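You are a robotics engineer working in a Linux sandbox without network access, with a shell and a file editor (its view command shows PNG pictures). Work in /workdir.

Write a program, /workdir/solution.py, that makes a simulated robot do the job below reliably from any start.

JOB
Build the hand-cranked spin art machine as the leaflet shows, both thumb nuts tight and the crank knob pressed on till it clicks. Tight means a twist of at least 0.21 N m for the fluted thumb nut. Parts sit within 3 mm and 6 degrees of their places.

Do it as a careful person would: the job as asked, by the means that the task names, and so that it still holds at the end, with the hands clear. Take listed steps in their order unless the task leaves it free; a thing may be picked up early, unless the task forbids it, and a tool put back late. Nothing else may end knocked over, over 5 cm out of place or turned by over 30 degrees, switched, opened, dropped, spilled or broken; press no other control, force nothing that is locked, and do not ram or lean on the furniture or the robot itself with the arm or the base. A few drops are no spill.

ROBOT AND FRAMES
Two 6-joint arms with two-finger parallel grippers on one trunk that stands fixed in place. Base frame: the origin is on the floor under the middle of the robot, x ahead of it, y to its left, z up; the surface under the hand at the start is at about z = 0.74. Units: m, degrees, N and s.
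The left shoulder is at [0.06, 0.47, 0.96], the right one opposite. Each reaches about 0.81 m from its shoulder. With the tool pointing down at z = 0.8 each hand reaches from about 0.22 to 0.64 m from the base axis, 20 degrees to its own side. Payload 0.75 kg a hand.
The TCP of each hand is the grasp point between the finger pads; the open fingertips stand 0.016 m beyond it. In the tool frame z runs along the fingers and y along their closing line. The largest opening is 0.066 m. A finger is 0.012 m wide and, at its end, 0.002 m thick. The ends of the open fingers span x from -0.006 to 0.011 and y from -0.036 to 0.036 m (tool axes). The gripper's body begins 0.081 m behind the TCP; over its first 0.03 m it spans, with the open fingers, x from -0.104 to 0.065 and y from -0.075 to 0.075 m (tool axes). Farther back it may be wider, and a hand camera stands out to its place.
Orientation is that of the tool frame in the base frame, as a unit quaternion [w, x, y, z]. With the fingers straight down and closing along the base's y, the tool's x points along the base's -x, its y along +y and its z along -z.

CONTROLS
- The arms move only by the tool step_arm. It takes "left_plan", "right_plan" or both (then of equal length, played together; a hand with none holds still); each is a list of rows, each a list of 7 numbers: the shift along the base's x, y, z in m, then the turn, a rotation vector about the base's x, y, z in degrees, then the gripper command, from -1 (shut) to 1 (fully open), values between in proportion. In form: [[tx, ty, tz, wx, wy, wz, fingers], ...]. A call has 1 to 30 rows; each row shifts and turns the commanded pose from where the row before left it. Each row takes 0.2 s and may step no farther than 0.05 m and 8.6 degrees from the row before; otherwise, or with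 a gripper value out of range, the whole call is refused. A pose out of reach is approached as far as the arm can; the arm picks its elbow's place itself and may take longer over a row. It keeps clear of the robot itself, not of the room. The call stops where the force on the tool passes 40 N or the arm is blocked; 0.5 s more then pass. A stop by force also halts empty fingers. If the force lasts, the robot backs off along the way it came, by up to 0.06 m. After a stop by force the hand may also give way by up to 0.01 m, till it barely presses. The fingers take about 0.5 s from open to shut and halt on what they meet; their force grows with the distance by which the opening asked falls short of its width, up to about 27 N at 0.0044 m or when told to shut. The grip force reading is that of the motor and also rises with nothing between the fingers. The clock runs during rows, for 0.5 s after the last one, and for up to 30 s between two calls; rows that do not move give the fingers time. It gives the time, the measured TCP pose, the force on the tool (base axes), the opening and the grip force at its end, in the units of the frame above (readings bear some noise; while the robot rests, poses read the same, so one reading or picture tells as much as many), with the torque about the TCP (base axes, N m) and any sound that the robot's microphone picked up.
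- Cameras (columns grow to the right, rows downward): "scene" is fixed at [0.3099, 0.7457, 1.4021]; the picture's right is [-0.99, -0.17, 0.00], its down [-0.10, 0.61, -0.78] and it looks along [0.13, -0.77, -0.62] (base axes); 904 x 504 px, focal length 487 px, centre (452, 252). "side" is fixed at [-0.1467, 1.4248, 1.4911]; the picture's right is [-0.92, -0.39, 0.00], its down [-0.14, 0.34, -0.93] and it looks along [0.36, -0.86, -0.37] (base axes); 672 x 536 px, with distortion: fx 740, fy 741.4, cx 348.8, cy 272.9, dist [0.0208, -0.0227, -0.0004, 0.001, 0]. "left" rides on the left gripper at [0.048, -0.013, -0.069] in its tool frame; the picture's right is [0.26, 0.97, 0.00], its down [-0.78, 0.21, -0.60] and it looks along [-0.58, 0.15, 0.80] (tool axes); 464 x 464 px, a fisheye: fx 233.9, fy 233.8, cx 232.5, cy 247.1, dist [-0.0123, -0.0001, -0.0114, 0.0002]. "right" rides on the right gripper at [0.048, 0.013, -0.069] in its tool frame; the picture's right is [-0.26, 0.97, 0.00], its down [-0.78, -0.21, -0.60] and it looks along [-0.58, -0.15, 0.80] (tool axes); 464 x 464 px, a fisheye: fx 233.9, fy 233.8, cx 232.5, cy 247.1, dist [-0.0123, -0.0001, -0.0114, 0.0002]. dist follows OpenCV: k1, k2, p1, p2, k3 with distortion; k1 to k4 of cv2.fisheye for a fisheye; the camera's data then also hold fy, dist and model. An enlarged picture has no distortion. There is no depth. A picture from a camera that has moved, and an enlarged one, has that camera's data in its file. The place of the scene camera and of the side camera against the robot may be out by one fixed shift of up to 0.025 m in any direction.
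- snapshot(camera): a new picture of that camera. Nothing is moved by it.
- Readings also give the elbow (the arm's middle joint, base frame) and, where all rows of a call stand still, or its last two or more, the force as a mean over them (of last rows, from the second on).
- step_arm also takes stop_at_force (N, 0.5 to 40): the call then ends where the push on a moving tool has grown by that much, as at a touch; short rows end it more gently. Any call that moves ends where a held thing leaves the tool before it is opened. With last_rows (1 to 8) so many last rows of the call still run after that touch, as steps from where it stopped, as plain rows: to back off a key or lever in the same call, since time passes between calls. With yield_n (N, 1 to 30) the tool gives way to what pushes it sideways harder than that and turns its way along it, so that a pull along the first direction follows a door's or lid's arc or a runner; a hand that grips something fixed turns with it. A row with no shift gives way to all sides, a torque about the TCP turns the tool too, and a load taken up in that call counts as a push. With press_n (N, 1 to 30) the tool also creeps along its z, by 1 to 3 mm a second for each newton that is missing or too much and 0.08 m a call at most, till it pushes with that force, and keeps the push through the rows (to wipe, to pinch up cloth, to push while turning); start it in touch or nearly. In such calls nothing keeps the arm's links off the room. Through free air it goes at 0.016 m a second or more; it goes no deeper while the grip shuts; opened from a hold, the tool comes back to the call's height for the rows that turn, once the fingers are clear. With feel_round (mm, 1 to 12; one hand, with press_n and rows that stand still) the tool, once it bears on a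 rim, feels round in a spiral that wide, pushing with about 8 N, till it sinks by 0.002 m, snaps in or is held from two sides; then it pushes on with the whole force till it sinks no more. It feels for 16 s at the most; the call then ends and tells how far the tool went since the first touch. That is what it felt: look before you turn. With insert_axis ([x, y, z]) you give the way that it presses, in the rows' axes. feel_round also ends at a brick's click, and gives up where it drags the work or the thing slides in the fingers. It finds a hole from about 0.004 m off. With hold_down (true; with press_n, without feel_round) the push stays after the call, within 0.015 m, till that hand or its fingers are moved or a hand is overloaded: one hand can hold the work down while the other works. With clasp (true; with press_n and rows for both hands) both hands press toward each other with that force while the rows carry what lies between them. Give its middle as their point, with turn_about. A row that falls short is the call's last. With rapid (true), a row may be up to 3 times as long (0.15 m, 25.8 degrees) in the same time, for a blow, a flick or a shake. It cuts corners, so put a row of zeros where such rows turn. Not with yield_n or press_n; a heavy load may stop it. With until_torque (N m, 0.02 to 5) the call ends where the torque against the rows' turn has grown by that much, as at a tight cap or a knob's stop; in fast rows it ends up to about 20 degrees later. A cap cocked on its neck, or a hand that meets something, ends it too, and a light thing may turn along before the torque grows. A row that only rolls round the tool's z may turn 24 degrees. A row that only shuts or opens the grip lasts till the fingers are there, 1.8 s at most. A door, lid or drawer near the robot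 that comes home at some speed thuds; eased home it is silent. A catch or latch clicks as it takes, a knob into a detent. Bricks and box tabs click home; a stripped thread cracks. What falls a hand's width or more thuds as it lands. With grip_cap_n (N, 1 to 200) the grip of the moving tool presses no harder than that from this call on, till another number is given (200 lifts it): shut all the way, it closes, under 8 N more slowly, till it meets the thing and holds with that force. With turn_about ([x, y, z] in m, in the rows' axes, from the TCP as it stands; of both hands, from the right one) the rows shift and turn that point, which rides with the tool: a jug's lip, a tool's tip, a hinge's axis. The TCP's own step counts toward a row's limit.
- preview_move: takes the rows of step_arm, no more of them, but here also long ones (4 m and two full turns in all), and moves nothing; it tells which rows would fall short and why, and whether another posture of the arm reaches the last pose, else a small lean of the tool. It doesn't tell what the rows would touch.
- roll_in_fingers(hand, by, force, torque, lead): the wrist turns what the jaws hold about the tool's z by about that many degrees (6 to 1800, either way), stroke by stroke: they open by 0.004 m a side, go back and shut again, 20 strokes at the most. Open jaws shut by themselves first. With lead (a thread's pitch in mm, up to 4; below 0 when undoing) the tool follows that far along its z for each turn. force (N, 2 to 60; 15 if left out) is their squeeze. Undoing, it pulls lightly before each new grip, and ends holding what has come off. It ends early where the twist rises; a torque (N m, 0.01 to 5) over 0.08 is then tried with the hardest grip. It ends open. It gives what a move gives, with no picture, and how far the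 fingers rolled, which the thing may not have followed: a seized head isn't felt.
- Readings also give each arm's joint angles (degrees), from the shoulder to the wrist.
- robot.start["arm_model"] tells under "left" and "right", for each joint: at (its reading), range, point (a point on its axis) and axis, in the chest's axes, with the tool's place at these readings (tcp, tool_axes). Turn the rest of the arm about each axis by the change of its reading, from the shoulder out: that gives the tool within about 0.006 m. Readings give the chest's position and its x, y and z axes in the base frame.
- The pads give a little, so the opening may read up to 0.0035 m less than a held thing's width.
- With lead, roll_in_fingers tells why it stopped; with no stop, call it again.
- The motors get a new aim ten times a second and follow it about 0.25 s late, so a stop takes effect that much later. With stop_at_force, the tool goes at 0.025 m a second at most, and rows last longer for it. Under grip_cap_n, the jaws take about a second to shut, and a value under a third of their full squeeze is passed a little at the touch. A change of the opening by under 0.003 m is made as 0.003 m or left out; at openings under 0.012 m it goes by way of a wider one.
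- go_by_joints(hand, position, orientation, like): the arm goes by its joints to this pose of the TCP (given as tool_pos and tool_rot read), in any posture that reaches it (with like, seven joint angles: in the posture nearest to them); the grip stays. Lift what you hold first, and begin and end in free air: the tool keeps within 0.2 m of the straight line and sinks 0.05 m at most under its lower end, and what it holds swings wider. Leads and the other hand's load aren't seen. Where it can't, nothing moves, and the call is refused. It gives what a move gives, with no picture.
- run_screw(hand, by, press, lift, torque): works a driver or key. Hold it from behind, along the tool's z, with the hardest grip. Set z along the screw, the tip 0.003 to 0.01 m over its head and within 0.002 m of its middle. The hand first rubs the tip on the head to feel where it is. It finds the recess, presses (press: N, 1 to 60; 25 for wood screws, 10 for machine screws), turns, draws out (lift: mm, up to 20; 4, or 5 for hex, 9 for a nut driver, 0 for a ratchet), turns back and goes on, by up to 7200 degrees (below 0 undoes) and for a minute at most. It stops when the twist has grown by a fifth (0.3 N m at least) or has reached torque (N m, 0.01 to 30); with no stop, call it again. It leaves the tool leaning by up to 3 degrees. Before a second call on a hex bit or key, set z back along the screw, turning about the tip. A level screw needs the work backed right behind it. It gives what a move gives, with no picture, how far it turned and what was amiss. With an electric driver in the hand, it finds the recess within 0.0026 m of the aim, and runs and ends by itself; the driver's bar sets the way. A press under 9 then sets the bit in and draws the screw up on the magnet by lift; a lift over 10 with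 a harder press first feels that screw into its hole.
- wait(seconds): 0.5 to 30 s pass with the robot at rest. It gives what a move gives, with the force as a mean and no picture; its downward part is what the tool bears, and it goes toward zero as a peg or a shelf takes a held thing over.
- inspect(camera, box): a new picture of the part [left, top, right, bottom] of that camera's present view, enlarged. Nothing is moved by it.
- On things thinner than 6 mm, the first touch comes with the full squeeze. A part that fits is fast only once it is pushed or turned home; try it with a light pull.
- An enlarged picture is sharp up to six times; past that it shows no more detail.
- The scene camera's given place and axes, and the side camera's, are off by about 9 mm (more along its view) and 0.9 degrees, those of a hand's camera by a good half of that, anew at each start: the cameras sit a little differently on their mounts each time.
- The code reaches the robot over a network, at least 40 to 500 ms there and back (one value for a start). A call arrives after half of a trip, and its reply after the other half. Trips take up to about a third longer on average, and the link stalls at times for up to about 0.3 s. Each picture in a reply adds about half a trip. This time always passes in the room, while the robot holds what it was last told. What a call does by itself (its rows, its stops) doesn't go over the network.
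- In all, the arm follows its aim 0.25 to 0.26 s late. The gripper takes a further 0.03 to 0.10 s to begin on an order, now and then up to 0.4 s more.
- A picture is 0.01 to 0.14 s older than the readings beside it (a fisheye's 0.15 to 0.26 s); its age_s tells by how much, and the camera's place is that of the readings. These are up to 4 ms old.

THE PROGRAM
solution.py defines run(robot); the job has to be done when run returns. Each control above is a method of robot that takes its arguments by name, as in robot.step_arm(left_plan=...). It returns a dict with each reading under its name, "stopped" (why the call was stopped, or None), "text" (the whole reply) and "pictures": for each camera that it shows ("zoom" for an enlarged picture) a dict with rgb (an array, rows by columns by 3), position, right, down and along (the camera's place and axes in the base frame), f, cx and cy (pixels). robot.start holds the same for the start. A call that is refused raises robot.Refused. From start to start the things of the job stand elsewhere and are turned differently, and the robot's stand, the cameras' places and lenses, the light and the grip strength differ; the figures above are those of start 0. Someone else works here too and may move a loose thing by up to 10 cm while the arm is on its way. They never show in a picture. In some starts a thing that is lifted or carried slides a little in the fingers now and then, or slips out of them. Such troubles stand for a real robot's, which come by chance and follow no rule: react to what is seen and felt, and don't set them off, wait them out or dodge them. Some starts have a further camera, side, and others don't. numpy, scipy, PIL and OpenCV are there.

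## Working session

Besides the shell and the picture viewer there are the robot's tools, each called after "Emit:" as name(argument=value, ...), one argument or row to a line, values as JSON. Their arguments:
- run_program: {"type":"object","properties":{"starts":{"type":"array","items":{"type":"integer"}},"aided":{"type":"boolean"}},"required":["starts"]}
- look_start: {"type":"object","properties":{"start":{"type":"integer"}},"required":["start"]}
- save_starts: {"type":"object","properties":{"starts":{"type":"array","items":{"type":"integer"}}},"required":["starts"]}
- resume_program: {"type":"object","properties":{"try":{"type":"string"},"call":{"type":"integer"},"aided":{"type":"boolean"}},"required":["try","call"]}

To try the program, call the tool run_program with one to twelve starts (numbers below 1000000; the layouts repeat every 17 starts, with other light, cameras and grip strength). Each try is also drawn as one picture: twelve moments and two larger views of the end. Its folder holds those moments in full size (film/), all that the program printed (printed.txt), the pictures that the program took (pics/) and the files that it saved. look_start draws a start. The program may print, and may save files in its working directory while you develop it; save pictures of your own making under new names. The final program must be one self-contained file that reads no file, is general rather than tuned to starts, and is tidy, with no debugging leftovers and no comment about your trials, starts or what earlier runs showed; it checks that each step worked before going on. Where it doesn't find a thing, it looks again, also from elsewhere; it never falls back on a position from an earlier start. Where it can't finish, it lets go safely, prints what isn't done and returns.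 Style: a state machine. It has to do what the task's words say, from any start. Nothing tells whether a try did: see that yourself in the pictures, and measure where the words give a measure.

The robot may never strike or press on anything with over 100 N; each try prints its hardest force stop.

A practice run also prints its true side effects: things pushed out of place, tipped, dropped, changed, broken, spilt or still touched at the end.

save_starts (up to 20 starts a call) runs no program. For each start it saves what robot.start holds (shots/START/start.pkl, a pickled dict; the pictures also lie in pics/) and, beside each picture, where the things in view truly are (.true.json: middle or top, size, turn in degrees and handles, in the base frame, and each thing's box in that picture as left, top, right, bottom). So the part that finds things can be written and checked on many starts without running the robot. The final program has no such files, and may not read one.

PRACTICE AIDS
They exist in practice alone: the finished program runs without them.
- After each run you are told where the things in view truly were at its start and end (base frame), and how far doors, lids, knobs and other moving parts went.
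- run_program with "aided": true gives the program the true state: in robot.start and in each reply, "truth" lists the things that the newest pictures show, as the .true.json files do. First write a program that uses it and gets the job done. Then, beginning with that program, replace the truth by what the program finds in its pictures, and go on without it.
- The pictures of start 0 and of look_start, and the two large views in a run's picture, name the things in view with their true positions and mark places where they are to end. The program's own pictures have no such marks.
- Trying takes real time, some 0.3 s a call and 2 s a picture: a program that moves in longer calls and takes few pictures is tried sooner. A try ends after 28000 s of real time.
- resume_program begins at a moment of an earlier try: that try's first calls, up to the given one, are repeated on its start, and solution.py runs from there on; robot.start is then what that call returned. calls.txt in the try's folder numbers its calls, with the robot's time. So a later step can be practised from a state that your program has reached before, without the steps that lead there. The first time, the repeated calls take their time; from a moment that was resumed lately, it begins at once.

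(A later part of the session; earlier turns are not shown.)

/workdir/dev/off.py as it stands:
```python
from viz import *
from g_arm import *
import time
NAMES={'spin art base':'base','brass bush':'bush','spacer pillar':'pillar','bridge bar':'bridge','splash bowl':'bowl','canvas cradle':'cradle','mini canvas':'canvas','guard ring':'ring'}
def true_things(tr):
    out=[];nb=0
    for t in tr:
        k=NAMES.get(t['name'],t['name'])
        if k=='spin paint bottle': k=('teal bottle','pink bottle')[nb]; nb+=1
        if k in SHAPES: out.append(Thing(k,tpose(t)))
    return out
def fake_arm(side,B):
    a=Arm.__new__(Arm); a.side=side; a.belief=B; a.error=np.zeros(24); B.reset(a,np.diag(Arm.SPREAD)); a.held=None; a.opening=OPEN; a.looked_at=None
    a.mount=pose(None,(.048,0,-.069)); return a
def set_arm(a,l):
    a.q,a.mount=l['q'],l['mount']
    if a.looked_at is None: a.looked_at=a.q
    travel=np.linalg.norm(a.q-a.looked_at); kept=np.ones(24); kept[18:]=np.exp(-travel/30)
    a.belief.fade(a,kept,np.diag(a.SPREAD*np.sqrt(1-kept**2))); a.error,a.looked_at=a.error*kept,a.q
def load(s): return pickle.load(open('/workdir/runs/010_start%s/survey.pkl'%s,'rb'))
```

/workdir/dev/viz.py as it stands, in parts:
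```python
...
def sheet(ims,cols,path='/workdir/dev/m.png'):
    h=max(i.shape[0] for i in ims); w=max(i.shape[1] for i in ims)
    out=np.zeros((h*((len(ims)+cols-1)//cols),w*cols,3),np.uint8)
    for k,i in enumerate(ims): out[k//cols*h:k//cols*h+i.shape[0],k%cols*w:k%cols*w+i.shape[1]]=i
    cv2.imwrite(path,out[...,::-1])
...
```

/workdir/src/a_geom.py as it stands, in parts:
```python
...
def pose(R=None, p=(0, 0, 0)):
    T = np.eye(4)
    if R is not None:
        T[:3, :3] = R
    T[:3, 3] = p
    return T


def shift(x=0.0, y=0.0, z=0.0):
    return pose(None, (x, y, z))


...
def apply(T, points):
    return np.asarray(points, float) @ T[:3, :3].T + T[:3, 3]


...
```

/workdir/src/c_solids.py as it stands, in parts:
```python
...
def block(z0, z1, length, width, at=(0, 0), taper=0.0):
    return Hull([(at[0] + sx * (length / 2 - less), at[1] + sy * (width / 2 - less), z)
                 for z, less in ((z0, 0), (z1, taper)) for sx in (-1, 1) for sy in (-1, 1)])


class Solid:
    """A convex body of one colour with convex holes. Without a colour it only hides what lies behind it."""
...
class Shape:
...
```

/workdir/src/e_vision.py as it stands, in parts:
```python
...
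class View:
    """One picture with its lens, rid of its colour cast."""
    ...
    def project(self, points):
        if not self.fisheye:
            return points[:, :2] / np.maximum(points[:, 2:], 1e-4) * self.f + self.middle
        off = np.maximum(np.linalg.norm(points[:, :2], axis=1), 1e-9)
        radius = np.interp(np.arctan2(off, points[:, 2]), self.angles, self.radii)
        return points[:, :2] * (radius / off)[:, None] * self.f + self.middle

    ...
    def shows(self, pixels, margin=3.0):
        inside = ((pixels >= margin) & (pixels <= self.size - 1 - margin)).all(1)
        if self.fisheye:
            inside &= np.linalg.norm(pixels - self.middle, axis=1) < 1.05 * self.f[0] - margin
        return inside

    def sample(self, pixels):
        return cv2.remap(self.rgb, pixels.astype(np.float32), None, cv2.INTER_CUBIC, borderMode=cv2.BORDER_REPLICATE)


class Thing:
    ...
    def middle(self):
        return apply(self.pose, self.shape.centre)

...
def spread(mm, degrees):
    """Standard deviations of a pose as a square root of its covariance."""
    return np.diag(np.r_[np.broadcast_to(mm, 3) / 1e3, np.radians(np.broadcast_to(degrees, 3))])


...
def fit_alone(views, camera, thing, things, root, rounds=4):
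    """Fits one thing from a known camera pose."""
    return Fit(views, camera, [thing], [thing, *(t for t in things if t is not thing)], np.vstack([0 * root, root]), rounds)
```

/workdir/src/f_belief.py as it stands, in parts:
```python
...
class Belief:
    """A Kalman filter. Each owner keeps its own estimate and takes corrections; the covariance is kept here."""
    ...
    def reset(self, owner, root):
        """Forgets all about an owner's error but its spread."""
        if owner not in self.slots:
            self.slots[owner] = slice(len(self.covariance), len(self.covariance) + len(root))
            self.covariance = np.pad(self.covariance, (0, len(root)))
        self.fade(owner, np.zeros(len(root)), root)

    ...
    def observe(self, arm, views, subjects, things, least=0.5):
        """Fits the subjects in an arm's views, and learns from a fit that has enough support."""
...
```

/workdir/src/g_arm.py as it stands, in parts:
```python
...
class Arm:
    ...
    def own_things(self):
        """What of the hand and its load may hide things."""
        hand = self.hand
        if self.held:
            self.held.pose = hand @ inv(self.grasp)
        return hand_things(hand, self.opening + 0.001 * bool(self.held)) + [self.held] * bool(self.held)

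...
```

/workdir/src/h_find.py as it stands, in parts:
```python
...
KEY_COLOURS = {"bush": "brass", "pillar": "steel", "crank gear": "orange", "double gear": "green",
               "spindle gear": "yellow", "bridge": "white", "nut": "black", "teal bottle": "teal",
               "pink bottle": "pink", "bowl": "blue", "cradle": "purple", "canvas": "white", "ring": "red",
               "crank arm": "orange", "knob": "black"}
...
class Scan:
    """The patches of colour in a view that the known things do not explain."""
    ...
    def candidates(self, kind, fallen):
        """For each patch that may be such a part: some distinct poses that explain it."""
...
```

View /workdir/dev/m.png

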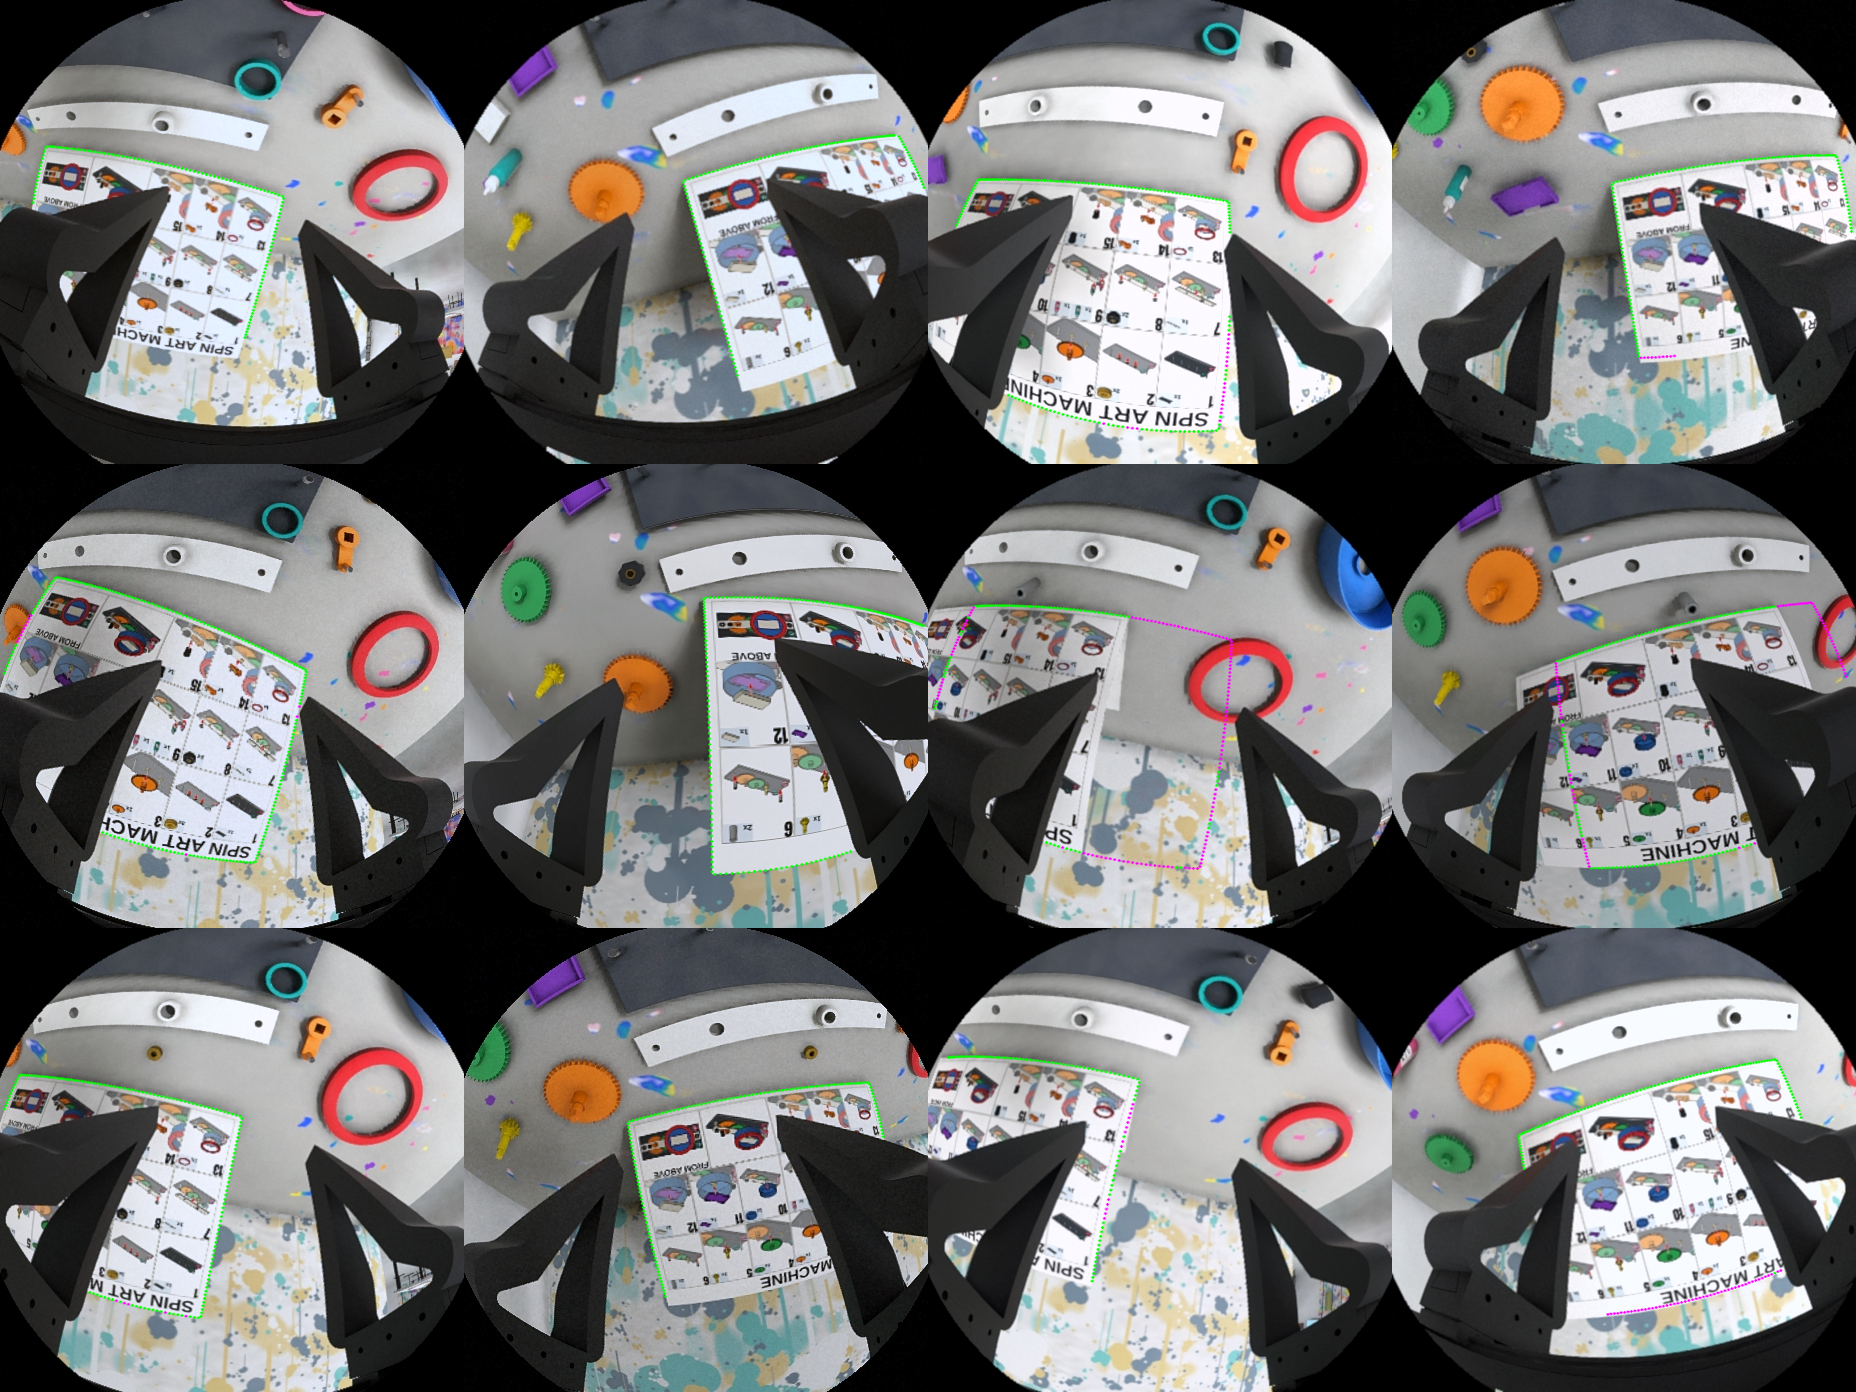

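```bash
cd /workdir/dev; cat > t26.py <<'E'
from off import *
from h_find import *
from collections import defaultdict
res=defaultdict(lambda:[[],[]]); crops=[]
def onroot(): return spread([4,4,.3],[.3,.3,8])
for s in (0,7,10,12,16,20):
    tr,log=load(s); TT=true_things(tr); B=Belief(); arms={k:fake_arm(k,B) for k in SIDES}
    base=Thing('base',TT[0].pose.copy()); B.reset(base,spread([.3,.3,.3],[.1,.1,.3]))
    deck=Thing('deck',shift(),Shape([Solid(None,block(600,835,360,1400,(0,0)))]))
    cams={}
    for n in (0,1,3,2,4,5,7,6):
        l=log[n]; a=arms[l['side']]; set_arm(a,l); v=View(l['p']); B.observe(a,[v],[base],[base]+a.own_things()); cams[n]=(a.camera,a.own_things())
        if n==1:
            fs=[]
            for dx in np.arange(-.24,.25,.06):
                leaf=Thing('leaflet',base.pose@shift(dx,.235)); f=fit_alone([v],a.camera,leaf,[base]+a.own_things(),spread([25,25,.5],[.5,.5,5]),rounds=5); fs.append((f.overall,leaf))
            sup,leaf=max(fs,key=lambda x:x[0]); print(s,'leaf',sup)
    seen=set(); t0=time.time()
    for n,l in enumerate(log):
        v=View(l['p']); cam,own=cams[n]; things=[base,leaf,deck]+own; sc=Scan(v,cam,things); Z=[View(z,v.white) for z in l['Z']]
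        for kind in KEY_COLOURS:
            for guesses in sc.candidates(kind,False):
                out=[]
                for ov,at in guesses:
                    th=Thing(kind,at); f=fit_alone([v],cam,th,things,onroot()); s1=f.overall; s2=np.nan
                    for z in Z:
                        if z.shows(z.project(apply(inv(cam),th.middle[None])),40)[0]:
                            s2=fit_alone([z],cam,th,things,onroot()*.3).overall; break
                    out.append((s1 if np.isnan(s2) else s2,ov,s1,s2,th))
                _,ov,s1,s2,th=max(out,key=lambda x:x[0])
                m=[k for k,t in enumerate(TT) if t.kind==kind and np.linalg.norm(t.middle-th.middle)<.012]
                res[kind][bool(m)].append((ov,s1,s2))
                if m and s1>.5: seen.add(m[0])
                if not m and s1>.45:
                    px=v.project(apply(inv(cam),th.middle[None])); c=cv2.getRectSubPix(v.rgb,(50,50),tuple(map(float,px[0]))); c=cv2.resize(c,None,fx=2,fy=2,interpolation=cv2.INTER_CUBIC).clip(0,255).astype(np.uint8)
                    cv2.putText(c,kind,(0,10),0,.4,(255,0,0)); cv2.putText(c,'%.0f %.0f %.0f'%(ov*100,s1*100,s2*100),(0,95),0,.45,(255,0,0)); crops.append((kind,c))
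    print(s,'missed',[t.kind for k,t in enumerate(TT) if k and k not in seen],'%.1f'%(time.time()-t0))
for k,(F,T) in res.items():
    if T: print(k,len(T),'true pct5/50',np.nanpercentile(T,[5,50],axis=0).ravel(),'false',len(F),np.nanmax(F,0) if F else '')
sheet([c for k,c in sorted(crops,key=lambda x:x[0])],16)
E
OMP_NUM_THREADS=1 python t26.py 2>&1 | grep -v Warn
```

```text
  if T: print(k,len(T),'true pct5/50',np.nanpercentile(T,[5,50],axis=0).ravel(),'false',len(F),np.nanmax(F,0) if F else '')
0 leaf 0.9917622718680615
0 missed ['teal bottle', 'pink bottle'] 7.9
7 leaf 0.8916416562965661
7 missed ['teal bottle', 'pink bottle'] 8.7
10 leaf 0.949534862291888
10 missed ['teal bottle', 'pink bottle'] 8.1
12 leaf 0.8835553817496989
12 missed ['teal bottle', 'pink bottle'] 8.8
16 leaf 0.9671018703618417
16 missed ['teal bottle', 'pink bottle'] 9.5
20 leaf 0.8887224250273805
20 missed ['pillar', 'teal bottle', 'pink bottle'] 9.9
bush 34 true pct5/50 [0.74 0.77 0.85 0.86 1.   0.94] false 85 [0.87 0.82 0.72]
pillar 16 true pct5/50 [0.39 0.68 0.69 0.58 0.91 0.82] false 79 [0.99 0.9  0.68]
bridge 13 true pct5/50 [0.58 0.68 0.84 0.73 0.99 0.91] false 54 [0.8  0.99 0.94]
bowl 14 true pct5/50 [0.71 0.78 0.8  0.96 0.86 0.93] false 0 
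cradle 18 true pct5/50 [0.64 0.81 0.88 0.87 0.9  0.95] false 4 [0.72 0.94  nan]
canvas 12 true pct5/50 [0.62 0.5  0.93 0.87 0.98 0.98] false 144 [0.86 1.   1.  ]
ring 15 true pct5/50 [0.75 0.84 0.83 0.83 0.89 0.88] false 0 
crank gear 19 true pct5/50 [0.83 0.64 0.66 0.88 0.81 0.88] false 5 [0.96 0.87 0.89]
double gear 20 true pct5/50 [0.76 0.7  0.84 0.91 0.86 0.87] false 0 
spindle gear 16 true pct5/50 [0.57 0.39 0.87 0.64 0.79 0.88] false 3 [0.63 0.69 0.34]
```

View /workdir/dev/m.png

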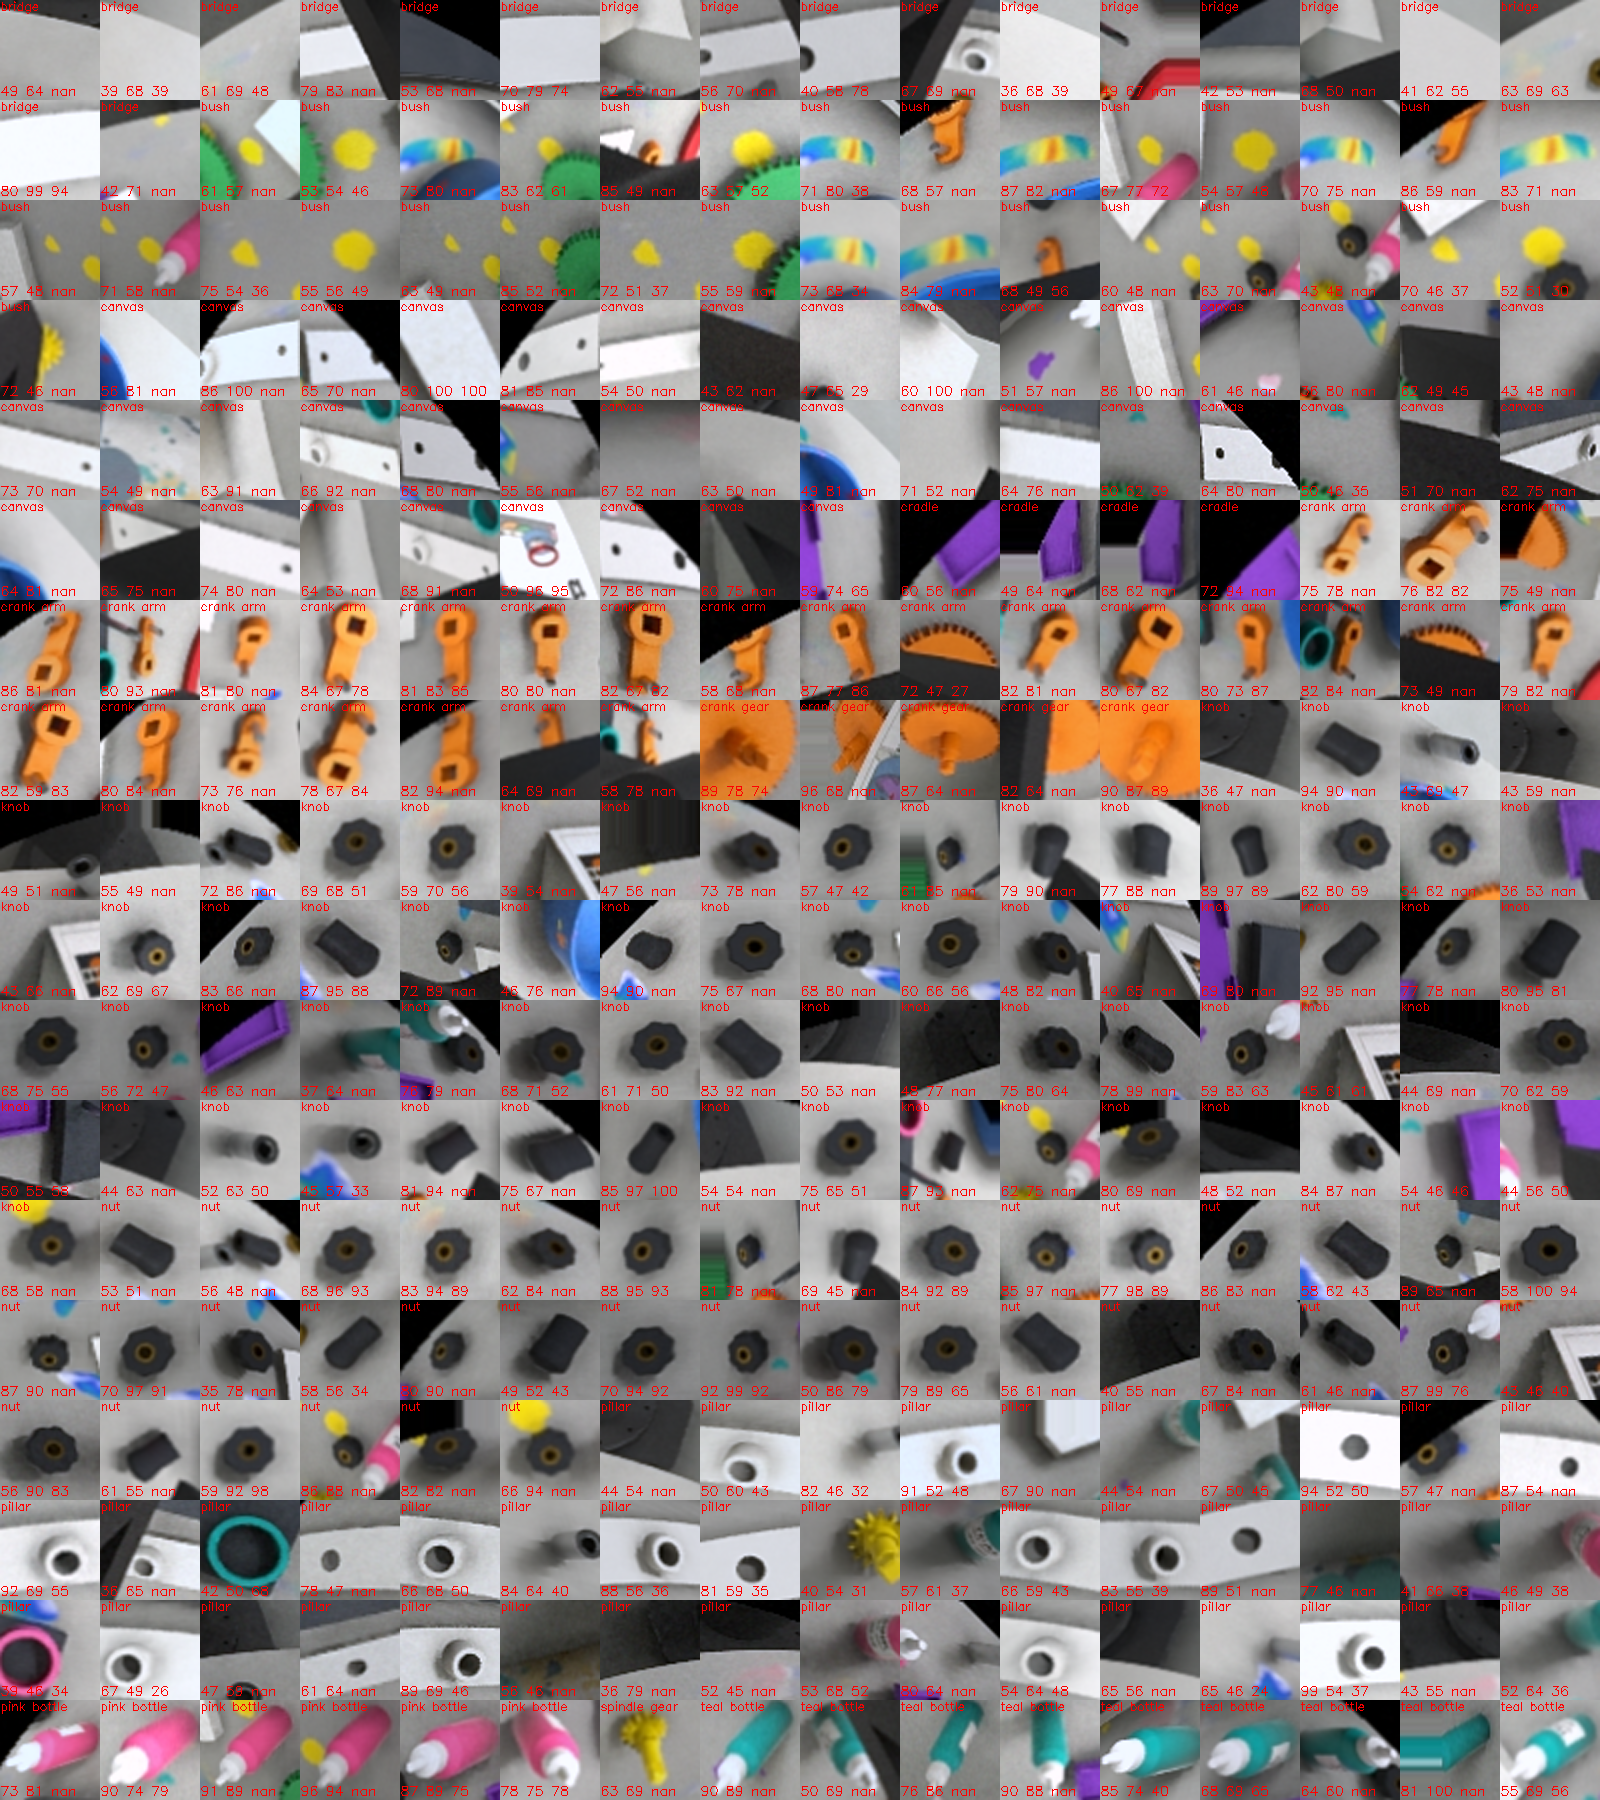

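```bash
cd /workdir/dev; sed -i "s/('teal bottle','pink bottle')\[nb\]/('pink bottle','teal bottle')[nb]/" off.py; cat > t27.py <<'E'
from off import *
ims=[]
for s in (12,20,0):
    tr,log=load(s); TT=true_things(tr); B=Belief(); arms={k:fake_arm(k,B) for k in SIDES}
    base=Thing('base',TT[0].pose.copy()); B.reset(base,spread([.3,.3,.3],[.1,.1,.3])); print(base.pose[:3,3])
    for n in (0,1,3,0,4,5,7,4):
        l=log[n]; a=arms[l['side']]; set_arm(a,l); v=View(l['p']); B.observe(a,[v],[base],[base]+a.own_things()); l['cam']=a.camera
    for n in (3,0,4,7):
        l=log[n]; v=View(l['p']); z=.74
        X,Y=np.meshgrid(np.arange(.10,.30,.001),np.arange(-.75,.75,.001),indexing='ij')
        px=v.project(apply(inv(l['cam']),np.c_[X.ravel(),Y.ravel(),0*X.ravel()+z])).reshape(*X.shape,2)
        im=(255*(v.sample(px).clip(0,255)/255)**.55).astype(np.uint8)
        for x in (.15,.2,.25): im[int((x-.1)*1000),::6]=(255,0,0)
        cv2.putText(im,'%d cam %s'%(s,l['cam'][:3,3]),(0,190),0,.6,(255,0,0))
        if s!=0 or n in(0,4): ims.append(im[:,:])
sheet([cv2.resize(i,None,fx=.66,fy=.66,interpolation=cv2.INTER_AREA) for i in ims],2)
E
OMP_NUM_THREADS=1 python t27.py
```

```text
[0.38 0.   0.74]
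[ 0.48 -0.02  0.74]
[ 0.5  -0.1   0.74]
```

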